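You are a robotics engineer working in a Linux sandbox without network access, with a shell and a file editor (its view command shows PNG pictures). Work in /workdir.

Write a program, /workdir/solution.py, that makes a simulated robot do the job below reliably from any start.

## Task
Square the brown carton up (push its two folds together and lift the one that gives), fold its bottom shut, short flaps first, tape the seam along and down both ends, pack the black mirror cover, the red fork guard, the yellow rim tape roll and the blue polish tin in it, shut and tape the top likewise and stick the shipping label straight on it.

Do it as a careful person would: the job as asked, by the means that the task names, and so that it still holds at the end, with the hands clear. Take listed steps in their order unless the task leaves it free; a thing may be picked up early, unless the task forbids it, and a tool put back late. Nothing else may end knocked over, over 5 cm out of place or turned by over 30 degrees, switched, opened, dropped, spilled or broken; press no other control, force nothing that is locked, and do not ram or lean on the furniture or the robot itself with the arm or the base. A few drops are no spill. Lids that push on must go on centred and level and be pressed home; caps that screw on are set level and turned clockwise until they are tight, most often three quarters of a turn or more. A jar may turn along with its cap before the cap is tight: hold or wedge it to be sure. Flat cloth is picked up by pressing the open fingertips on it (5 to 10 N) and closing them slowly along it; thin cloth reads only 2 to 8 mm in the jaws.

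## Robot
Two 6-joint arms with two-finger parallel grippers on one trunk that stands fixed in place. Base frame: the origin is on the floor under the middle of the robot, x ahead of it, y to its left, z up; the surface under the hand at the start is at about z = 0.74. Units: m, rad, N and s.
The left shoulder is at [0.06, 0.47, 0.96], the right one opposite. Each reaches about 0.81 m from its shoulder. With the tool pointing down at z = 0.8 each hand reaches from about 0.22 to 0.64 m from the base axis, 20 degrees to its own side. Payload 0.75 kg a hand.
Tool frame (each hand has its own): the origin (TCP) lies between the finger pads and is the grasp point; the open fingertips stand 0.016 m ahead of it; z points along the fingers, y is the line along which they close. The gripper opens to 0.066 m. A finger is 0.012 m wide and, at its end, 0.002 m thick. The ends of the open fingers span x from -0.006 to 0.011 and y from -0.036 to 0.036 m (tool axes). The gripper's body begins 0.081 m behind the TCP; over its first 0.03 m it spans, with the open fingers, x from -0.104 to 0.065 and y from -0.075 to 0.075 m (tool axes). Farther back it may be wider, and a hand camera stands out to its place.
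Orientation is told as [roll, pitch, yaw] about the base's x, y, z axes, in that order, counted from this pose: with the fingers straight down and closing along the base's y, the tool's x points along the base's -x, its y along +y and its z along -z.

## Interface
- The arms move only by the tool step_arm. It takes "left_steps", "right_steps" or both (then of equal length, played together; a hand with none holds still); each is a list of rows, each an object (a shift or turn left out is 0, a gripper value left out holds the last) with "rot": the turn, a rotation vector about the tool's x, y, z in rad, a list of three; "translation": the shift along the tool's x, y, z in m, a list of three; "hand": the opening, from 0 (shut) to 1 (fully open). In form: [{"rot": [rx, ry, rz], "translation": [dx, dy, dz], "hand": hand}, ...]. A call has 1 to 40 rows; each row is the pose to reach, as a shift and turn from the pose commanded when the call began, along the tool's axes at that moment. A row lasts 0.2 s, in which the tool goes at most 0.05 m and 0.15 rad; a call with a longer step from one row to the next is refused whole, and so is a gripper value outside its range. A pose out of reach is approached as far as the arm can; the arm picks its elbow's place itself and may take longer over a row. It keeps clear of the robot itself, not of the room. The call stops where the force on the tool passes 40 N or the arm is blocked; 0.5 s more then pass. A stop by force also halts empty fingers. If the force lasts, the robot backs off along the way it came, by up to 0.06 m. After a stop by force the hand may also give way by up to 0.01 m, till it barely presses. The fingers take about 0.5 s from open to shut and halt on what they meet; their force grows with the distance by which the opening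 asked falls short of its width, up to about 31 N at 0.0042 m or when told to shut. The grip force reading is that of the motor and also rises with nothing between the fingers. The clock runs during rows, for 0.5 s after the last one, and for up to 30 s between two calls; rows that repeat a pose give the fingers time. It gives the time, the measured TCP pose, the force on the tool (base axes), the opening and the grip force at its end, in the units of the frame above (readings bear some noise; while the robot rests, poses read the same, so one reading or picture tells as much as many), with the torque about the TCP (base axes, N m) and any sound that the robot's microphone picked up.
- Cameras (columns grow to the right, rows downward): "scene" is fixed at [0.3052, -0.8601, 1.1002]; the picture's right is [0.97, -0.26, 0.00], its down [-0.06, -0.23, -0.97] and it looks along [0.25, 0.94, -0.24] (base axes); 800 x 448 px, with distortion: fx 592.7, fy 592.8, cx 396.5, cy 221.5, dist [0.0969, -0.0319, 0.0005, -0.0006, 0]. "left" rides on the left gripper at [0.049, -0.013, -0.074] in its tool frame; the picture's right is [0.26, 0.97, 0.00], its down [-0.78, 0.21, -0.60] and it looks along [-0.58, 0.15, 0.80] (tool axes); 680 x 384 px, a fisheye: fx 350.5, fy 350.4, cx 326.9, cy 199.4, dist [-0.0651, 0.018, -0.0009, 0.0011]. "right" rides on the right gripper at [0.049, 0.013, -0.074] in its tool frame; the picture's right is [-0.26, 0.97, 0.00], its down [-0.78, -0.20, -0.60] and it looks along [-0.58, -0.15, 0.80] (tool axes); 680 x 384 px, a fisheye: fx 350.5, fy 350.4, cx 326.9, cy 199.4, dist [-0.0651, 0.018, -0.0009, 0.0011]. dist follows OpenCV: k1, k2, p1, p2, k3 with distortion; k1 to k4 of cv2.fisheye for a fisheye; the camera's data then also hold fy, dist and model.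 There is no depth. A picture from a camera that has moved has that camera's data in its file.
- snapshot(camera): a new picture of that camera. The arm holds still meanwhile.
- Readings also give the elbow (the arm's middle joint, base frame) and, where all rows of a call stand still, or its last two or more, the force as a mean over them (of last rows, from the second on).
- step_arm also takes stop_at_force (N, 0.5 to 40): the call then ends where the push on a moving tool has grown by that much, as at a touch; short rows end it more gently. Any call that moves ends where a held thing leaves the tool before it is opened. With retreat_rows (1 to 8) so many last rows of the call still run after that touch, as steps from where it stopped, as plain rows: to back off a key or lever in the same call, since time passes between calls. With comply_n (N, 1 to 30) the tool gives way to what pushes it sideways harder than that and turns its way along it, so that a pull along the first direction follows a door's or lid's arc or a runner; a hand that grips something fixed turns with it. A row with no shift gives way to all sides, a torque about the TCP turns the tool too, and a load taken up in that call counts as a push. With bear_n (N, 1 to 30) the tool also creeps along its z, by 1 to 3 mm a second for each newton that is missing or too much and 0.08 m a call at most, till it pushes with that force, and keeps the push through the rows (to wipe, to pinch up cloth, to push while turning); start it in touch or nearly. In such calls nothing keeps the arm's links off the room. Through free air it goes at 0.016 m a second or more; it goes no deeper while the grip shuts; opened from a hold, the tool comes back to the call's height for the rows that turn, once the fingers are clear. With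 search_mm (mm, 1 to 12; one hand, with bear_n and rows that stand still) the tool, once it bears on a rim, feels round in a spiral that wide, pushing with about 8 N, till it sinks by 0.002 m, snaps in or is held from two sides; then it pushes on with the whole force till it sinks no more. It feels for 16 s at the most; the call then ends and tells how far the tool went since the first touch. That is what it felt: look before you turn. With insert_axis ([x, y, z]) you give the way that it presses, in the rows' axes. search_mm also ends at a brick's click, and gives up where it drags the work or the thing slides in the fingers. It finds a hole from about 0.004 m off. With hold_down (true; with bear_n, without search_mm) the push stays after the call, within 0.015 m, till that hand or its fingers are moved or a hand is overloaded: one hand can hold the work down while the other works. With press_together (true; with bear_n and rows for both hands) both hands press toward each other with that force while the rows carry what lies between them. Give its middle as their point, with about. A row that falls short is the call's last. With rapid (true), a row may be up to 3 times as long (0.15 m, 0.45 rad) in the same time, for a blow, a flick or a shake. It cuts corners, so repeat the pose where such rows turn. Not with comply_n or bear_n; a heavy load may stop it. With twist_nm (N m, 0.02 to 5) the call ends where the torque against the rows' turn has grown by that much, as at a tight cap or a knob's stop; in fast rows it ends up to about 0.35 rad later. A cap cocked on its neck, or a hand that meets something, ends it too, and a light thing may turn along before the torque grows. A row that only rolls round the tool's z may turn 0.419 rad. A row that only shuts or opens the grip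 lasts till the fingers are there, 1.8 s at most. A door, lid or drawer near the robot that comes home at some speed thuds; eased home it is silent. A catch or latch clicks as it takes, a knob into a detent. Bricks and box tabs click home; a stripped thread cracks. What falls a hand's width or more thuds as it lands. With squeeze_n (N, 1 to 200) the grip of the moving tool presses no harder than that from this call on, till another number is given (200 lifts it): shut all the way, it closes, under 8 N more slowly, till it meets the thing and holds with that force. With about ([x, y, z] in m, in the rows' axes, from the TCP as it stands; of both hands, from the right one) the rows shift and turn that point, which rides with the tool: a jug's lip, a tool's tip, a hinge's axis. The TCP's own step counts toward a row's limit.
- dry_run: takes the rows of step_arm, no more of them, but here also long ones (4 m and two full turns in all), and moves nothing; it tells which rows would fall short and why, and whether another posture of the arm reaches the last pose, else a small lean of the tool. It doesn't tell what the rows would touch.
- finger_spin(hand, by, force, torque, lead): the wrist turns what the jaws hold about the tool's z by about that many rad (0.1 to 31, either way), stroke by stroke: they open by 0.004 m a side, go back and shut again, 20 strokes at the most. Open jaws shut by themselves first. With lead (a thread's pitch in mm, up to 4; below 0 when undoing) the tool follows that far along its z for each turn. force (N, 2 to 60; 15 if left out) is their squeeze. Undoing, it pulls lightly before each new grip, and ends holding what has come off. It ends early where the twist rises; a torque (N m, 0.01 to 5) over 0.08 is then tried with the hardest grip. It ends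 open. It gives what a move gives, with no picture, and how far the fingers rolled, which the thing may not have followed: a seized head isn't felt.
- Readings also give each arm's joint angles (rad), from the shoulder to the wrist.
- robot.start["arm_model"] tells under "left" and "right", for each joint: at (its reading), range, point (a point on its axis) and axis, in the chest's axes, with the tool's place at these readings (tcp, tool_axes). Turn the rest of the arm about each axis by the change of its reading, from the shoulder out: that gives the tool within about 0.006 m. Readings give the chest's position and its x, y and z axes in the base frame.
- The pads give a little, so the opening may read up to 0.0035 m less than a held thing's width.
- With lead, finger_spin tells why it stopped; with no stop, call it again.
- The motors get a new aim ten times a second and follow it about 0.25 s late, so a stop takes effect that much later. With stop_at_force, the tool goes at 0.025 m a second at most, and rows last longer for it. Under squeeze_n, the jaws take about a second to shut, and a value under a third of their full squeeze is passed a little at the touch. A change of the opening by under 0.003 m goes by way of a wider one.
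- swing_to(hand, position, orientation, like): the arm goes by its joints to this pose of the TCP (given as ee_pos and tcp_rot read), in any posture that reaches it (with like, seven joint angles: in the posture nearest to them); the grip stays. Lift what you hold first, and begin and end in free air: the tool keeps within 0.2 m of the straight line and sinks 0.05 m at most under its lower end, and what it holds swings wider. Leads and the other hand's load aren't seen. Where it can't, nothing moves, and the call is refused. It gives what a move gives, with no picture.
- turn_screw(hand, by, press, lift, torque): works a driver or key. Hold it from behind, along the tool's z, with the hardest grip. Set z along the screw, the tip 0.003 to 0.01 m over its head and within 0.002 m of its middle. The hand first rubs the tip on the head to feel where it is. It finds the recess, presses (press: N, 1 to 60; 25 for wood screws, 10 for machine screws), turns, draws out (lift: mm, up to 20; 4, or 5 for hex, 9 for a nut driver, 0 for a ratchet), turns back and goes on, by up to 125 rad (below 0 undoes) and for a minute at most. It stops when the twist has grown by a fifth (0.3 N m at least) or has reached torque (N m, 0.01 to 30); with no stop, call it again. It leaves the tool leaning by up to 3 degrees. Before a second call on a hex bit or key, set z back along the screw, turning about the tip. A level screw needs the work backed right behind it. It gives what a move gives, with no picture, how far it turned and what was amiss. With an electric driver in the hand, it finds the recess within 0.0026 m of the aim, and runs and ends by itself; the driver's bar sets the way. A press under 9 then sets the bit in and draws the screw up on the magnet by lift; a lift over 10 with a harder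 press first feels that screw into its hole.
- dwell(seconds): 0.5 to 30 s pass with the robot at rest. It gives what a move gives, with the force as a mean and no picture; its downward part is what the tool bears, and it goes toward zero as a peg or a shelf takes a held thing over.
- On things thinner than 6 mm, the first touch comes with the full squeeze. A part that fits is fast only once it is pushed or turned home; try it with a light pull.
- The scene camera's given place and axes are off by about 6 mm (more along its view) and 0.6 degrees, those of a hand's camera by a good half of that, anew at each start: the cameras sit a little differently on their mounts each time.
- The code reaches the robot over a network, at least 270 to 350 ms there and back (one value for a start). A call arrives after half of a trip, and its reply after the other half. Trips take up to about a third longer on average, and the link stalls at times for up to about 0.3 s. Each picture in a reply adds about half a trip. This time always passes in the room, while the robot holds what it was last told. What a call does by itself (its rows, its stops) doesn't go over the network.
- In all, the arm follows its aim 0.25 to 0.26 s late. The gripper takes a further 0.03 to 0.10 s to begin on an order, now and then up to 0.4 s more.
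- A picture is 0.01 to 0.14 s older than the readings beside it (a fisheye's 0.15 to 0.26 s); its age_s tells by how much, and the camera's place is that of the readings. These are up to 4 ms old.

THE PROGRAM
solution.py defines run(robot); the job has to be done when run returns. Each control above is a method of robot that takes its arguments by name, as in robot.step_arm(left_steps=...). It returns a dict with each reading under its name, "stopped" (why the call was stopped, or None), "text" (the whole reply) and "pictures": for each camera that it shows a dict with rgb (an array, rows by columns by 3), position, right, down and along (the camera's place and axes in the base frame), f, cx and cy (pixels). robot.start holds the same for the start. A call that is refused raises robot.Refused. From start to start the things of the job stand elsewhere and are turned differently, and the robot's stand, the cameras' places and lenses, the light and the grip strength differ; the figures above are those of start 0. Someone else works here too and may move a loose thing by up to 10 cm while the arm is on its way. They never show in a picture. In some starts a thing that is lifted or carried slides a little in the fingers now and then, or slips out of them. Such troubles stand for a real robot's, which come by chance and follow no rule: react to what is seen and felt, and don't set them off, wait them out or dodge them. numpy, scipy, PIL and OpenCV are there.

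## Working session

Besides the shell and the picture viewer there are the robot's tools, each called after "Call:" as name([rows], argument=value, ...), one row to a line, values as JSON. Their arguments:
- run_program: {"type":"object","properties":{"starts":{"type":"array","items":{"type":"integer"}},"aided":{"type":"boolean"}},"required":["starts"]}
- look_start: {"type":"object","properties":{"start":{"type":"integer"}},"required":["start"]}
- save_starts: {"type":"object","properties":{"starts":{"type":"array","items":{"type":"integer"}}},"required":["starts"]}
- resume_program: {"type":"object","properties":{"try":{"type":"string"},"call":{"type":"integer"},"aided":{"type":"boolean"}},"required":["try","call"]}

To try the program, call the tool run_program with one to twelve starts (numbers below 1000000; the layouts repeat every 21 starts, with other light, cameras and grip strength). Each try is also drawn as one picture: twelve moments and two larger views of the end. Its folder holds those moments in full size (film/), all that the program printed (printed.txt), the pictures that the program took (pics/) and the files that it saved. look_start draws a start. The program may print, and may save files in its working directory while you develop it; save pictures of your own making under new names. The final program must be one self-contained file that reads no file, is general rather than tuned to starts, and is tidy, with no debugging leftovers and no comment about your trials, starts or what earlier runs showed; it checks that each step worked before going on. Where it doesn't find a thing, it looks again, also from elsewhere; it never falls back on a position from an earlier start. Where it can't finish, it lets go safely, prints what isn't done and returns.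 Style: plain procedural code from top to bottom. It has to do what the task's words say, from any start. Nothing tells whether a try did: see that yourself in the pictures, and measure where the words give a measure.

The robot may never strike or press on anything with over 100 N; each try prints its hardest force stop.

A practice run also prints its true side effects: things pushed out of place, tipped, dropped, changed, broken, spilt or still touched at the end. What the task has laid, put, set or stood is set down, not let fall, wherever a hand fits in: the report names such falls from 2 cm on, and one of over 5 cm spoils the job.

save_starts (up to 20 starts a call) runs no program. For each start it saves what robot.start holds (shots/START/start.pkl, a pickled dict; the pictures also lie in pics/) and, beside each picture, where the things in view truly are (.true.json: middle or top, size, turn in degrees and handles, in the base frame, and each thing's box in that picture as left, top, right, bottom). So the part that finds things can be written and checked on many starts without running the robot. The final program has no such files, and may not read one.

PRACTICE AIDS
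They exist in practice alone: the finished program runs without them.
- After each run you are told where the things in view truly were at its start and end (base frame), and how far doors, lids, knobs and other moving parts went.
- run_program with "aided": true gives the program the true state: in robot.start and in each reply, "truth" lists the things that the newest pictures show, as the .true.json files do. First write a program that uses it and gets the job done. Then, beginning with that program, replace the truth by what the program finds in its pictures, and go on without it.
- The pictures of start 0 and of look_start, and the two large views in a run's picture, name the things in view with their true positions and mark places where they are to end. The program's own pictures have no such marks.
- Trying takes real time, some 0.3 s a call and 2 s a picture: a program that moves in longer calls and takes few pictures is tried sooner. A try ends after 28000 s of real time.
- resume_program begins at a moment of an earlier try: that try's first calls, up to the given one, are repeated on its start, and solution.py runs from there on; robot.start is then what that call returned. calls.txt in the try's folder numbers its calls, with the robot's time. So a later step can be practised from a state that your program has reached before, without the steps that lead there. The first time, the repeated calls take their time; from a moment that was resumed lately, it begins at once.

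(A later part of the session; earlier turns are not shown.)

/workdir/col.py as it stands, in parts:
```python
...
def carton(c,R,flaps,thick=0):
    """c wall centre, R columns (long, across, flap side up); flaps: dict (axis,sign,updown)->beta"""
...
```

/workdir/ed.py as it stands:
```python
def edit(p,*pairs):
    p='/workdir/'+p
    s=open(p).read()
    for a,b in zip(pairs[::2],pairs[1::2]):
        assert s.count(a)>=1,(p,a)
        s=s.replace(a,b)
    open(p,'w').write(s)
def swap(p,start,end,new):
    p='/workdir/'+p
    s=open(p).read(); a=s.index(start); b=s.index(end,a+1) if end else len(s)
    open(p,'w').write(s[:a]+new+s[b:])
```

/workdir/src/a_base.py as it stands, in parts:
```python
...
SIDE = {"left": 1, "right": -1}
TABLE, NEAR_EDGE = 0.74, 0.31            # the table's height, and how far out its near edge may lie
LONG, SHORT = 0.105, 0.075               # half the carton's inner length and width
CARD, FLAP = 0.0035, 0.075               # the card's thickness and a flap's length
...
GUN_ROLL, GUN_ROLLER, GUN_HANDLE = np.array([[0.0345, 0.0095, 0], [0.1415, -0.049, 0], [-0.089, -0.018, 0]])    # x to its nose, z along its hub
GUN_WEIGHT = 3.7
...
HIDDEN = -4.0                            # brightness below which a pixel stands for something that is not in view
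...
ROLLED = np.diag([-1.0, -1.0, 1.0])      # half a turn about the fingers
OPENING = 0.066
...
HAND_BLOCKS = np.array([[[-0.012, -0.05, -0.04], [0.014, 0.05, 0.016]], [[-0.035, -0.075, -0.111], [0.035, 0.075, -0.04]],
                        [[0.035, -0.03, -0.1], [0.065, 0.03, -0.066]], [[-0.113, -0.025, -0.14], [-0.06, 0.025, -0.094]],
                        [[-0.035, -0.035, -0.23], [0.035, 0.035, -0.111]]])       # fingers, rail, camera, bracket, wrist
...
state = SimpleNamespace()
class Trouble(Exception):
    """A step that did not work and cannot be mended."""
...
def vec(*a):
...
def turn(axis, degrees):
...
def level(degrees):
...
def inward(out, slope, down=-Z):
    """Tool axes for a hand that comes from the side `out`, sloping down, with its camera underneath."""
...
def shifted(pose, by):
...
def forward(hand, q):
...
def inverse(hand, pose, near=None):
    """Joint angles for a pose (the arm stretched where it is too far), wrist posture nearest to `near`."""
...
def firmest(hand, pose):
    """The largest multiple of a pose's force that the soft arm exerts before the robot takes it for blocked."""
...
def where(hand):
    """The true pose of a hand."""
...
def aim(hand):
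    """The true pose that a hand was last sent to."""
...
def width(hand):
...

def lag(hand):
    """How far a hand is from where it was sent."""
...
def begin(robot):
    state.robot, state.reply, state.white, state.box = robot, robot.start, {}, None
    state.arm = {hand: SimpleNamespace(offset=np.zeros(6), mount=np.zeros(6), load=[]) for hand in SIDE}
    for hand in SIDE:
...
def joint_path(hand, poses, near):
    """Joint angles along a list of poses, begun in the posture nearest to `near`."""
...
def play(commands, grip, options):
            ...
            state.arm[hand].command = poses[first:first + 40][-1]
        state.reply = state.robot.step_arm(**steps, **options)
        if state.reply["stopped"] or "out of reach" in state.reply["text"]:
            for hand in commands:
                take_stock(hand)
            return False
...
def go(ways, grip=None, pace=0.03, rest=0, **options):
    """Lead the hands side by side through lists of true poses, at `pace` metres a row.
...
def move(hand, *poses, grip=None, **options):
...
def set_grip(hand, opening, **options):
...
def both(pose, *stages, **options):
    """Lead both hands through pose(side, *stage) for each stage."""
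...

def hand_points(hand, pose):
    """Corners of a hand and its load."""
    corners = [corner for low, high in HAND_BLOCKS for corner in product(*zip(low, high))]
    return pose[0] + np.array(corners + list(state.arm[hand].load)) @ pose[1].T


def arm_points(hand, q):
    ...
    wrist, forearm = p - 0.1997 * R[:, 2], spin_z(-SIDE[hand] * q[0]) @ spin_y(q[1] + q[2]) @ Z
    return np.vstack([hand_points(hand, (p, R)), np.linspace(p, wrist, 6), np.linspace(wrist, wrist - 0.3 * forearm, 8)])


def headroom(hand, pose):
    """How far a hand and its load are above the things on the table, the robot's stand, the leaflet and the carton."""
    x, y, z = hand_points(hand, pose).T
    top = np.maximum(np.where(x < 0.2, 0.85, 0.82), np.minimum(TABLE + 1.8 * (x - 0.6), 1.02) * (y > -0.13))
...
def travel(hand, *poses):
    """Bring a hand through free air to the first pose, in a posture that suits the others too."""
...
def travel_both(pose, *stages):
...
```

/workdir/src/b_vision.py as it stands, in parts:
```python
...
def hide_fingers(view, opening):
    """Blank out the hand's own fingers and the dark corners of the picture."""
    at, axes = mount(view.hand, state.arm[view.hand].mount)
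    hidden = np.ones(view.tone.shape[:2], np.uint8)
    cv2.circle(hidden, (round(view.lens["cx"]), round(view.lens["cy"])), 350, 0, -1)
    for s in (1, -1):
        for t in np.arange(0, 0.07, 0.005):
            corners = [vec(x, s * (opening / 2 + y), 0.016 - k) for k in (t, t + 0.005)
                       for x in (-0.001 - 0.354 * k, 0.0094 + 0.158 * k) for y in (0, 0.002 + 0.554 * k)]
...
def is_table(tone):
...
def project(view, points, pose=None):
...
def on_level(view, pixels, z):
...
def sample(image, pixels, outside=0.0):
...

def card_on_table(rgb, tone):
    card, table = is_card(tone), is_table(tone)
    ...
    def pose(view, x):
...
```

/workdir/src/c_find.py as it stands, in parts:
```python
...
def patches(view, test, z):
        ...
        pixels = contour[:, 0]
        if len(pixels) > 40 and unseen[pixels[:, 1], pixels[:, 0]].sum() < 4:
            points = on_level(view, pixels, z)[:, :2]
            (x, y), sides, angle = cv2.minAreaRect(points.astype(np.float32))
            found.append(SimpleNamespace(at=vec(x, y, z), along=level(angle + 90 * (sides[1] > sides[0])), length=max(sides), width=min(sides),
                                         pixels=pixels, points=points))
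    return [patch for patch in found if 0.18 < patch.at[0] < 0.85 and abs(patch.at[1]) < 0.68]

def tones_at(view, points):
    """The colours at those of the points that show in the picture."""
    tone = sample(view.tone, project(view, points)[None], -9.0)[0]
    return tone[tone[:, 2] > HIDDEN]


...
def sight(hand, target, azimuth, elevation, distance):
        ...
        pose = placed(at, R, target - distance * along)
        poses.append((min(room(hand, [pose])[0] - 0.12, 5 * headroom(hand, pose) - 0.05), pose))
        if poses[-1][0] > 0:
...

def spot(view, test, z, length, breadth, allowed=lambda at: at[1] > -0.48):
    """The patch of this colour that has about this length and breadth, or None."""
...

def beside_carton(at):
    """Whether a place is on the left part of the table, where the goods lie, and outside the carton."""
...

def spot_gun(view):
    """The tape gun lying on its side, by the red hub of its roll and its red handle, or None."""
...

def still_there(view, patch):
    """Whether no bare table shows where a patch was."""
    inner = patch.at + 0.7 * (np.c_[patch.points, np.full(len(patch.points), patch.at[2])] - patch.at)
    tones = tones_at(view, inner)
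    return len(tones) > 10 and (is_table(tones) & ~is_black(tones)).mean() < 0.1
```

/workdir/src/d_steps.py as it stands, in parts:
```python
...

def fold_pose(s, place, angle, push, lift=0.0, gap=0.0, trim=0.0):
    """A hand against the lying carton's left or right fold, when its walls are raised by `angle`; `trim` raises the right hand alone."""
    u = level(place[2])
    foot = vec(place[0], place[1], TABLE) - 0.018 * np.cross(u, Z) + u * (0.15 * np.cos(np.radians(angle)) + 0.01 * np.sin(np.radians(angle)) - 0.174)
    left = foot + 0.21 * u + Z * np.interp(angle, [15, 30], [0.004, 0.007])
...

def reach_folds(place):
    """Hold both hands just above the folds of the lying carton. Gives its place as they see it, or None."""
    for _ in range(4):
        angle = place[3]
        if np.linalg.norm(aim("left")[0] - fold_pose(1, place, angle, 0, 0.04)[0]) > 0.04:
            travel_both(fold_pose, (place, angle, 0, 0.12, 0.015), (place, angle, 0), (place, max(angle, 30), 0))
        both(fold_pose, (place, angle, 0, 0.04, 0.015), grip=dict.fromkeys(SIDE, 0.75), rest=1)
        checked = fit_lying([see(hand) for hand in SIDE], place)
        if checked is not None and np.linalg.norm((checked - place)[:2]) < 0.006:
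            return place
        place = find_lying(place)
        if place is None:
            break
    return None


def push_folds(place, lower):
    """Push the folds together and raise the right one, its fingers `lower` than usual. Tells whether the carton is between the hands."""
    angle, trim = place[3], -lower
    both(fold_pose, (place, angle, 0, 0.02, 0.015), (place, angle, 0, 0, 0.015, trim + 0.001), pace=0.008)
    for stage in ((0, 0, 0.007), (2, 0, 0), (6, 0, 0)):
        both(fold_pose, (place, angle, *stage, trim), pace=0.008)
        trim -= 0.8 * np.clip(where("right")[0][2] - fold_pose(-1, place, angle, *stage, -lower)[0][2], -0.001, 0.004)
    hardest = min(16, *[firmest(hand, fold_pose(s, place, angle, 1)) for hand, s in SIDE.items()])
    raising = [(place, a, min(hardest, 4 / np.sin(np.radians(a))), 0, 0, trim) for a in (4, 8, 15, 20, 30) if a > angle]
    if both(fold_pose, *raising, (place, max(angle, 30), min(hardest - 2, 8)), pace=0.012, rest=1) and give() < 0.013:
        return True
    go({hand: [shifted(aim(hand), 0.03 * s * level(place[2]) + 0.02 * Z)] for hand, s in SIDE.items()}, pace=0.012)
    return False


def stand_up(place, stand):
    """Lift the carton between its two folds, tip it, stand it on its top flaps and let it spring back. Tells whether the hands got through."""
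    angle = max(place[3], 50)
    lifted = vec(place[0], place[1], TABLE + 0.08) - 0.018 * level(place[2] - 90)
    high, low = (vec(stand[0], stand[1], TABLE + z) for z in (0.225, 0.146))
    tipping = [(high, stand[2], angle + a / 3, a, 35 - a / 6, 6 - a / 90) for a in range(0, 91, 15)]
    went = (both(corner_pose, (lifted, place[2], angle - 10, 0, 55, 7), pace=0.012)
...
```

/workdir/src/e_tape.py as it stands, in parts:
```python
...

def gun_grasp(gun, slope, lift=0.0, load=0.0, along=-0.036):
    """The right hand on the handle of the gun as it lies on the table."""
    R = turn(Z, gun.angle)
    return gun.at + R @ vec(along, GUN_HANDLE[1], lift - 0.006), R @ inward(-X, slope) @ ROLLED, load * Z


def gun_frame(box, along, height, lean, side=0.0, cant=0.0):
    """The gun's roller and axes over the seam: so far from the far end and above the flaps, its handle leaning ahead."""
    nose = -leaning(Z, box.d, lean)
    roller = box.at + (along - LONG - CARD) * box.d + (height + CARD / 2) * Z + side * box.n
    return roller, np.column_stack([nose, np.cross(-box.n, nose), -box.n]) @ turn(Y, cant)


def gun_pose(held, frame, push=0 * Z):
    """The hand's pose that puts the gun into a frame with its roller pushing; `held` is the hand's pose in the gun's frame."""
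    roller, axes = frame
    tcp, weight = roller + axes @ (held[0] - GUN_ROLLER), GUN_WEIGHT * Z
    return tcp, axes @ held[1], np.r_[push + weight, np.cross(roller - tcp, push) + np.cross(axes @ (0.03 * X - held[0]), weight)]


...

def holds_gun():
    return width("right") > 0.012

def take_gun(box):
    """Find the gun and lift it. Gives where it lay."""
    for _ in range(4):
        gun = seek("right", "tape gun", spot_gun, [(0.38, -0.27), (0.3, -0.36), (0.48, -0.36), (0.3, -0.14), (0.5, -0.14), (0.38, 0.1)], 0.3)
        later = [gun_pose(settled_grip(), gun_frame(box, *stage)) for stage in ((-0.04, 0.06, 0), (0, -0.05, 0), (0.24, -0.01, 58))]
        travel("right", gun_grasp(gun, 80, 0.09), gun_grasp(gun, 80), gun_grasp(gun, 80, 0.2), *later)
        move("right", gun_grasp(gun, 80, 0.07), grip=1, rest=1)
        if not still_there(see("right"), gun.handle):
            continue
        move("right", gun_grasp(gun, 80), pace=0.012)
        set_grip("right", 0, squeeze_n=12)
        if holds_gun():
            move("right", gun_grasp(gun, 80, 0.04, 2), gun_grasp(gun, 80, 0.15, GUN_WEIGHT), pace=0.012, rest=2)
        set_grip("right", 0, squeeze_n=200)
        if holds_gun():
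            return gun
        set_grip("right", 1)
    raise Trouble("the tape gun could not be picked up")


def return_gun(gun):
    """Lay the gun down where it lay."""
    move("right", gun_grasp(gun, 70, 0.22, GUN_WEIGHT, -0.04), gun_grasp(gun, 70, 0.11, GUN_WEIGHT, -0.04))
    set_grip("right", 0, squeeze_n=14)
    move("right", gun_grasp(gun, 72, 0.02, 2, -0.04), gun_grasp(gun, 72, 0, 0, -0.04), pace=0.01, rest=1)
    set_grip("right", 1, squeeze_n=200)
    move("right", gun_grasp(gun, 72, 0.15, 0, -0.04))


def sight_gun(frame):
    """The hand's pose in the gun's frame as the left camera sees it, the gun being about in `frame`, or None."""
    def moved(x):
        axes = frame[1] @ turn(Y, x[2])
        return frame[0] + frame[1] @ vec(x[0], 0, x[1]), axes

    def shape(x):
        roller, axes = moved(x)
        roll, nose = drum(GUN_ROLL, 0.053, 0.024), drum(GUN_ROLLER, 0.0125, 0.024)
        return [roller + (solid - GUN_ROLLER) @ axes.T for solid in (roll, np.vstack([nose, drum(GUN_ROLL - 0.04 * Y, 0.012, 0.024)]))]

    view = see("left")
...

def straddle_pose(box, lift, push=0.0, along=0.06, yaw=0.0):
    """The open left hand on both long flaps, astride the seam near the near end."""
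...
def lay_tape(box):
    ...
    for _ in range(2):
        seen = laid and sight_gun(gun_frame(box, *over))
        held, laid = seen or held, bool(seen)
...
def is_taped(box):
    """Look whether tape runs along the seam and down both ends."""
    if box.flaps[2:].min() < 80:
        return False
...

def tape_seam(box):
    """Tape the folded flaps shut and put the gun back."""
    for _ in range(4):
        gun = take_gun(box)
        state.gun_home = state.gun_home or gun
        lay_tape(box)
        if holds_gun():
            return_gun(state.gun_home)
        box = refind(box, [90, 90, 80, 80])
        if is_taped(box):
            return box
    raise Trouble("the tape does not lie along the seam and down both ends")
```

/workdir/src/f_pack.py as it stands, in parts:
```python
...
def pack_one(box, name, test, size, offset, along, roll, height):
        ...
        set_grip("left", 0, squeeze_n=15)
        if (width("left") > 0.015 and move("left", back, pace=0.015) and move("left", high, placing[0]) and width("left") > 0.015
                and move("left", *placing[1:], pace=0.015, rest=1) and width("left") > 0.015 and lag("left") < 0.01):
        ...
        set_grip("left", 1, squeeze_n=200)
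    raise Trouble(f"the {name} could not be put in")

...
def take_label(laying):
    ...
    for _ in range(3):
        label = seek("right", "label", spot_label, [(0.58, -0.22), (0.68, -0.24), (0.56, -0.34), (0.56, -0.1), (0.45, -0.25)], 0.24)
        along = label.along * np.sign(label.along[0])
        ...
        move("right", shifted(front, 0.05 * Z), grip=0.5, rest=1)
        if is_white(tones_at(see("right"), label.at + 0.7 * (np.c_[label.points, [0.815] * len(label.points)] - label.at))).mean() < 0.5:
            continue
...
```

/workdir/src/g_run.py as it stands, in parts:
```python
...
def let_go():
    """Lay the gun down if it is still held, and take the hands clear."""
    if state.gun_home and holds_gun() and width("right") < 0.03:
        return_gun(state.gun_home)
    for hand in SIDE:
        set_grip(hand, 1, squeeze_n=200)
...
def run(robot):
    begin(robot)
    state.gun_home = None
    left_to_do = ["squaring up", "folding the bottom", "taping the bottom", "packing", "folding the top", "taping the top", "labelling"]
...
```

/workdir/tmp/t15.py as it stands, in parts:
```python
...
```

```bash
cd /workdir && python3 - <<'P'
from ed import *
# stand mask
edit('src/a_base.py',"LONG, SHORT = 0.105","STAND_FRONT, STAND_TOP = 0.177, 0.833    # the plate that carries the arms and overhangs the table\nLONG, SHORT = 0.105")
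edit('src/b_vision.py','''    """Blank out the hand's own fingers and the dark corners of the picture."""
''','''    """Blank out the hand's own fingers, the robot's stand and the dark corners of the picture."""
''','''    for s in (1, -1):
        for t in np.arange(0, 0.07, 0.005):
''','''    if view.pose[0][2] > STAND_TOP + 0.03:
        rows, columns = np.mgrid[2:hidden.shape[0]:4, 2:hidden.shape[1]:4]
        stand = on_level(view, np.c_[columns.ravel(), rows.ravel()], STAND_TOP)[:, 0] < STAND_FRONT
        hidden |= np.kron(stand.reshape(rows.shape), np.ones((4, 4), np.uint8))
    for s in (1, -1):
        for t in np.arange(0, 0.07, 0.005):
''')
# patches
edit('src/c_find.py','''unseen[pixels[:, 1], pixels[:, 0]].sum() < 4:
            points = on_level(view, pixels, z)[:, :2]
            (x, y), sides, angle = cv2.minAreaRect(points.astype(np.float32))
''','''unseen[pixels[:, 1], pixels[:, 0]].mean() < 0.06:
            points = on_level(view, pixels, z)
            (x, y), sides, angle = cv2.minAreaRect(points[:, :2].astype(np.float32))
''','''length=max(sides), width=min(sides),
                                         pixels=pixels, points=points))''','''length=max(sides), width=min(sides),
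                                         points=points))''',
'''def tones_at(view, points):
    """The colours at those of the points that show in the picture."""
    tone = sample(view.tone, project(view, points)[None], -9.0)[0]
    return tone[tone[:, 2] > HIDDEN]
''','''def share_of(test, view, patch, scale):
    """The share of a patch's outline, scaled about its middle, where the picture shows a colour; not a number where little of it is in view."""
    tone = sample(view.tone, project(view, patch.at + scale * (patch.points - patch.at))[None], -9.0)[0]
    seen = tone[:, 2] > HIDDEN
    return test(tone[seen]).mean() if seen.sum() > 10 else np.nan
''')
swap('src/c_find.py','def spot(view','def spot_gun','''def spot(view, test, z, length, breadth, allowed=lambda view, patch: patch.at[1] > -0.48):
    """The patch of this colour that has about this length and breadth, or None."""
    fitting = [p for p in patches(view, test, z) if -0.015 < p.length - length < 0.025 and -0.018 < p.width - breadth < 0.03 and allowed(view, p)]
    return min(fitting, key=lambda p: abs(p.length - length) + abs(p.width - breadth), default=None)


def on_table(view, patch):
    """Whether a patch has bare table round it, on the left arm's side."""
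    return patch.at[1] > -0.12 and share_of(is_table, view, patch, 1.5) > 0.45


''')
swap('src/c_find.py','def still_there',None,'''def still_there(view, patch):
    """Whether no bare table shows where a patch was."""
    return share_of(lambda tone: is_table(tone) & (tone[..., 2] > -0.65), view, patch, 0.7) < 0.12
''')
edit('src/f_pack.py','beside_carton','on_table',
'''is_white(tones_at(see("right"), label.at + 0.7 * (np.c_[label.points, [0.815] * len(label.points)] - label.at))).mean() < 0.5''','''not share_of(is_white, see("right"), label, 0.7) > 0.5''',
'(0.45, -0.25)], 0.24)','(0.45, -0.25)], 0.26)')
swap('src/f_pack.py','''        if (width("left") > 0.015 and move("left", back''','''    raise Trouble(f"the {name} could''','''        if (holds("left") and move("left", back, pace=0.015) and move("left", high, placing[0]) and holds("left")
                and move("left", *placing[1:], pace=0.015, rest=1) and holds("left") and lag("left") < 0.01):
            set_grip("left", min(1.0, (width("left") + 0.012) / OPENING), squeeze_n=200)
            move("left", shifted(placing[1], 0.01 * Z), placing[0], pace=0.02)
            return
        if holds("left"):
            move("left", (vec(*aim("left")[0][:2], 0.96), aim("left")[1]), high, back, grasp, pace=0.02)
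        set_grip("left", 1, squeeze_n=200)
''')
edit('src/a_base.py','''def lag(hand):''','''def holds(hand):
    """Whether the fingers, told to shut, have something thick between them."""
    return width(hand) > 0.012 and not state.arm[hand].lost


def lag(hand):''','load=[])','lost=False)',
'''    return pose[0] + np.array(corners + list(state.arm[hand].load)) @ pose[1].T''','''    return pose[0] + np.array(corners) @ pose[1].T''',
'''        state.reply = state.robot.step_arm(**steps, **options)
''','''        state.reply = state.robot.step_arm(**steps, **options)
        for hand in commands:
            state.arm[hand].lost = "left the tool" in state.reply["text"] or state.arm[hand].lost and hand not in grip
''','''def hand_points(hand, pose):
    """Corners of a hand and its load."""
    corners = [corner for low, high in HAND_BLOCKS for corner in product(*zip(low, high))]
    return pose[0] + np.array(corners) @ pose[1].T
''','''def hand_points(pose):
    return pose[0] + np.array([corner for low, high in HAND_BLOCKS for corner in product(*zip(low, high))]) @ pose[1].T
''','hand_points(hand, (p, R))','hand_points((p, R))','hand_points(hand, pose).T','hand_points(pose).T',
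'''def headroom(hand, pose):
    """How far a hand and its load are above''','''def headroom(pose):
    """How far a hand is above''','headroom(hand, ','headroom(')
edit('src/c_find.py','headroom(hand, ','headroom(')
# squaring near the stand
edit('src/d_steps.py','''def fold_pose(s, place,''','''def inset(place):
    """How far from the middle of the folds, toward the robot, the hands take the lying carton."""
    return np.clip(place[0] - 0.179 * abs(level(place[2])[0]) - 0.28, -0.01, 0.018)


def overhang(place):
    """How far the lying carton must come out from under the robot's stand."""
    return max(0.0, STAND_FRONT + 0.008 - place[0] + np.abs(level(place[2])) @ vec(0.179, 0.125, 0))


def slid(place, by):
    """A place of the lying carton, moved away from the robot."""
    return place + by * np.r_[level(place[2] - 90)[:2], 0, 0]


def fold_pose(s, place,''',' - 0.018 * np.cross(u, Z) + u *',' + u *')
swap('src/d_steps.py','def reach_folds','def stand_up','''def reach_folds(place):
    """Hold both hands just above the folds of the lying carton. Gives its place as they see it, or None."""
    for _ in range(4):
        line, angle = slid(place, -inset(place)), place[3]
        if np.linalg.norm(aim("left")[0] - fold_pose(1, line, angle, 0, 0.04)[0]) > 0.04:
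            travel_both(fold_pose, (line, angle, 0, 0.12, 0.015), (line, angle, 0), (line, max(angle, 30), 0))
        both(fold_pose, (line, angle, 0, 0.04, 0.015), grip=dict.fromkeys(SIDE, 0.75), rest=1)
        checked = fit_lying([see(hand) for hand in SIDE], place)
        if checked is not None and (np.abs(checked - place)[:2] < (0.009, 0.006)).all():
            return place
        place = find_lying(place)
        if place is None:
            break
    return None


def push_folds(place, lower):
    """Push the folds together and raise the right one, its fingers `lower` than usual. Tells whether the carton is between the hands."""
    line, angle, trim = slid(place, -inset(place)), place[3], -lower
    both(fold_pose, (line, angle, 0, 0.02, 0.015), (line, angle, 0, 0, 0.015, trim + 0.001), pace=0.008)
    for stage in ((0, 0, 0.007), (2, 0, 0), (6, 0, 0)):
        both(fold_pose, (line, angle, *stage, trim), pace=0.008)
        trim -= 0.8 * np.clip(where("right")[0][2] - fold_pose(-1, line, angle, *stage, -lower)[0][2], -0.001, 0.004)
    hardest = min(16, *[firmest(hand, fold_pose(s, line, angle, 1)) for hand, s in SIDE.items()])
    out = slid(line, overhang(place))
    raising = [(line if a < 13 else out, a, min(hardest, 4 / np.sin(np.radians(a))), 0, 0, trim) for a in (4, 8, 12, 15, 20, 30) if a > angle]
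    if both(fold_pose, *raising, (out, max(angle, 30), min(hardest - 2, 8)), pace=0.012, rest=1) and give() < 0.013:
        return True
    go({hand: [shifted(aim(hand), 0.03 * s * level(place[2]) + 0.02 * Z)] for hand, s in SIDE.items()}, pace=0.012)
    return False


''')
edit('src/d_steps.py','''    lifted = vec(place[0], place[1], TABLE + 0.08) - 0.018 * level(place[2] - 90)
    high, low = (vec(stand[0], stand[1], TABLE + z) for z in (0.225, 0.146))
''','''    lifted = vec(*slid(place, overhang(place) - inset(place))[:2], TABLE + 0.08)
    high, low = (vec(stand[0], stand[1], TABLE + z + inset(place)) for z in (0.207, 0.128))
''')
# gun
swap('src/e_tape.py','def gun_grasp','def gun_frame','''def gun_grasp(gun, slope, lift=0.0, load=0.0, along=-0.036):
    """The right hand on the handle of the gun as it lies on the table, but turned by gun.twist."""
    point = gun.at + turn(Z, gun.angle) @ vec(along, GUN_HANDLE[1], lift - 0.006)
    return point, turn(Z, gun.angle + gun.twist) @ inward(-X, slope) @ ROLLED, load * Z


def twisted(gun, *stages):
    """The gun with the least twist that keeps the wrist off its ends through these stages of gun_grasp."""
    options = [SimpleNamespace(**{**vars(gun), "twist": twist}) for twist in (0, -4, -8, -12, 4, 8, 12)]
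    return max(options, key=lambda option: min(0.035, *map(joint_room, joint_path("right", [gun_grasp(option, *stage) for stage in stages], None))))


def unwinding(pose):
    """Poses that roll the right hand from `pose` to the side where it tapes, the way round that its last joint allows."""
    q = inverse("right", pose[:2])
    return [(*forward("right", np.r_[q[:5], angle]), pose[2]) for angle in np.linspace(q[5], -2.4, 2 + int(abs(q[5] + 2.4)))]


''')
swap('src/e_tape.py','def holds_gun','def straddle_pose','''def take_gun(box):
    """Find the gun and lift it. Where it lies is its home, unless this hand has lost it there."""
    for _ in range(5):
        gun = seek("right", "tape gun", spot_gun, [(0.38, -0.27), (0.3, -0.36), (0.48, -0.36), (0.3, -0.14), (0.5, -0.14), (0.38, 0.1)], 0.3)
        if not state.gun_out and not (state.gun_home and np.linalg.norm(gun.at - state.gun_home.at) < 0.03):
            state.gun_home = gun
        gun = twisted(gun, (80, 0.09), (80,), (80, 0.2))
        raising = unwinding(gun_grasp(gun, 80, 0.2, GUN_WEIGHT))
        later = [gun_pose(settled_grip(), gun_frame(box, *stage)) for stage in ((-0.04, 0.09, 0, -0.08), (0, -0.05, 0), (0.24, -0.01, 58))]
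        travel("right", gun_grasp(gun, 80, 0.09), gun_grasp(gun, 80), *raising, *later)
        move("right", gun_grasp(gun, 80, 0.07), grip=1, rest=1)
        if not still_there(see("right"), gun.handle):
            continue
        move("right", gun_grasp(gun, 80), pace=0.012)
        state.gun_out = True
        set_grip("right", 0, squeeze_n=12)
        if holds("right") and move("right", gun_grasp(gun, 80, 0.04, 2), gun_grasp(gun, 80, 0.15, GUN_WEIGHT), pace=0.012, rest=2):
            set_grip("right", 0, squeeze_n=200)
            if holds("right") and move("right", *raising):
                return
        if holds("right"):
            return_gun()
        set_grip("right", 1, squeeze_n=200)
    raise Trouble("the tape gun could not be picked up")


def return_gun():
    """Lay the gun down at its home."""
    gun = twisted(state.gun_home, (70, 0.22), (70, 0.11), (72, 0))
    went = move("right", *unwinding(gun_grasp(gun, 70, 0.22, GUN_WEIGHT, -0.04))[::-1], gun_grasp(gun, 70, 0.11, GUN_WEIGHT, -0.04))
    if holds("right"):
        set_grip("right", 0, squeeze_n=14)
        move("right", gun_grasp(gun, 72, 0.02, 2, -0.04), gun_grasp(gun, 72, 0, 0, -0.04), pace=0.01, rest=1)
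    state.gun_out = not went
    set_grip("right", 1, squeeze_n=200)
    move("right", gun_grasp(gun, 72, 0.15, 0, -0.04))


def sight_gun(held):
    """The hand's pose in the gun's frame as the left camera sees it, or None; it should be about `held`."""
    tcp, R = where("right")

    def moved(x):
        axes = R @ held[1].T
        return tcp + axes @ (GUN_ROLLER - held[0] + vec(x[0], 0, x[1])), axes @ turn(Y, x[2])

    def shape(x):
        roller, axes = moved(x)
        roll, nose = drum(GUN_ROLL, 0.053, 0.024), drum(GUN_ROLLER, 0.0125, 0.024)
        return [roller + (solid - GUN_ROLLER) @ axes.T for solid in (roll, np.vstack([nose, drum(GUN_ROLL - 0.04 * Y, 0.012, 0.024)]))]

    view = see("left")
    for shift in (0, 0.025, -0.025):
        x = fit_shape([view], shape, [0, shift, np.degrees(-shift / 0.19)], [0.04, 0.05, 12], is_tape)
        if x is not None:
            roller, axes = moved(x)
            return GUN_ROLLER + axes.T @ (tcp - roller), axes.T @ R
    return None


''')
edit('src/e_tape.py','holds_gun()','holds("right")','sight_gun(gun_frame(box, *over))','sight_gun(held)','.min() < 80','.min() < 70')
swap('src/e_tape.py','def tape_seam',None,'''def tape_seam(box):
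    """Tape the folded flaps shut and put the gun back."""
    for _ in range(4):
        take_gun(box)
        lay_tape(box)
        if holds("right"):
            return_gun()
        box = refind(box, [90, 90, 80, 80])
        if is_taped(box):
            break
    else:
        raise Trouble("the tape does not lie along the seam and down both ends")
    if state.gun_out:
        take_gun(box)
        return_gun()
    return box
''')
edit('src/g_run.py','''    if state.gun_home and holds_gun() and width("right") < 0.03:
        return_gun(state.gun_home)
''','''    if state.gun_out and holds("right") and width("right") < 0.03:
        return_gun()
''','state.gun_home = None','state.gun_home, state.gun_out = None, False')
edit('trace.py','holds_gun()','holds("right")')
P
sed -i 's/lambda at: at\[1\]>-0.08 if g!=.label. else at\[1\]<0/on_table if g!="label" else (lambda v,p: p.at[1]<0)/' tmp/t11.py
./mk && python3 tmp/t11.py; python3 tmp/t15.py 063_start10 "[0.28,-0.002,89,2]" 52 53 57 58; grep -n "tones_at\|\.pixels\|\.load\|beside_carton" src/*.py
```

```text
s/059_start0 cover e1/5  | guard e1/3  | roll e1/6  | tin e0/0  | label e0/3 
/059_start11 cover e1/10  | guard e1/1  | roll e1/7  | tin e2/12  | label e1/8 
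s/059_start4 cover e1/14  | guard e2/1  | roll e4/1  | tin e1/14  | label e0/15 
s/059_start9 cover e4/1  | guard e2/1  | roll e3/8  | tin e2/8  | label e1/9 
s/060_start0 cover e1/3  | guard e1/1  | roll e1/1  | tin e0/0  | label e0/7 
s/060_start2 cover e4/0  | guard e3/0  | roll e2/10  | tin e2/0  | label e0/1 
s/060_start7 cover e2/0  | guard e1/0  | roll e1/0  | tin e0/3  | label e0/3 
s/060_start8 cover e2/0 [(15, 16)] | guard e1/0  | roll e0/3  | tin e1/3  | label e0/2 [(77, 20)]
s/063_start0 cover e1/18 [(172, 21), (213, 15)] | guard e1/10  | roll e1/13  | tin e0/6  | label e0/36 
s/063_start1 cover e4/1  | guard e2/0  | roll e0/10  | tin e0/10  | label e0/13 
/063_start10 cover e1/8  | guard e2/4  | roll e1/9  | tin e1/0  | label e0/0 
s/063_start2 cover e3/13  | guard e4/6  | roll e2/18  | tin e2/8  | label e0/14 
s/063_start3 cover e2/11  | guard e1/5  | roll e1/18  | tin e1/13  | label e1/10 
s/063_start5 cover e1/6  | guard e1/2  | roll e4/0  | tin e2/0  | label e0/16 
s/063_start6 cover e2/5  | guard e1/4  | roll e1/9 [(156, 18)] | tin e0/12  | label e0/16 
s/063_start9 cover e4/0  | guard e2/3  | roll e3/15  | tin e2/12  | label e1/17 
[ 0.282 -0.002 90.327  1.824] 0.9431818181818182
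[ 0.285 -0.001 90.957  1.352] 0.9417040358744395
src/z_dev.py:56:    d=pickle.load(open(f,'rb')); v=SimpleNamespace(**d)
src/z_dev.py:78:    if SAVED: vars(state).update(pickle.loads(SAVED))
```

```bash
cd /workdir && python3 - <<'P'
from ed import *
edit('src/e_tape.py','''        move("right", gun_grasp(gun, 72, 0.02, 2, -0.04), gun_grasp(gun, 72, 0, 0, -0.04), pace=0.01, rest=1)
''','''        move("right", gun_grasp(gun, 72, 0.02, 2, -0.04), pace=0.01)
        move("right", gun_grasp(gun, 72, 0, 0, -0.04), pace=0.01, rest=1)
''')
P
./mk
```

```text
(no output)
```

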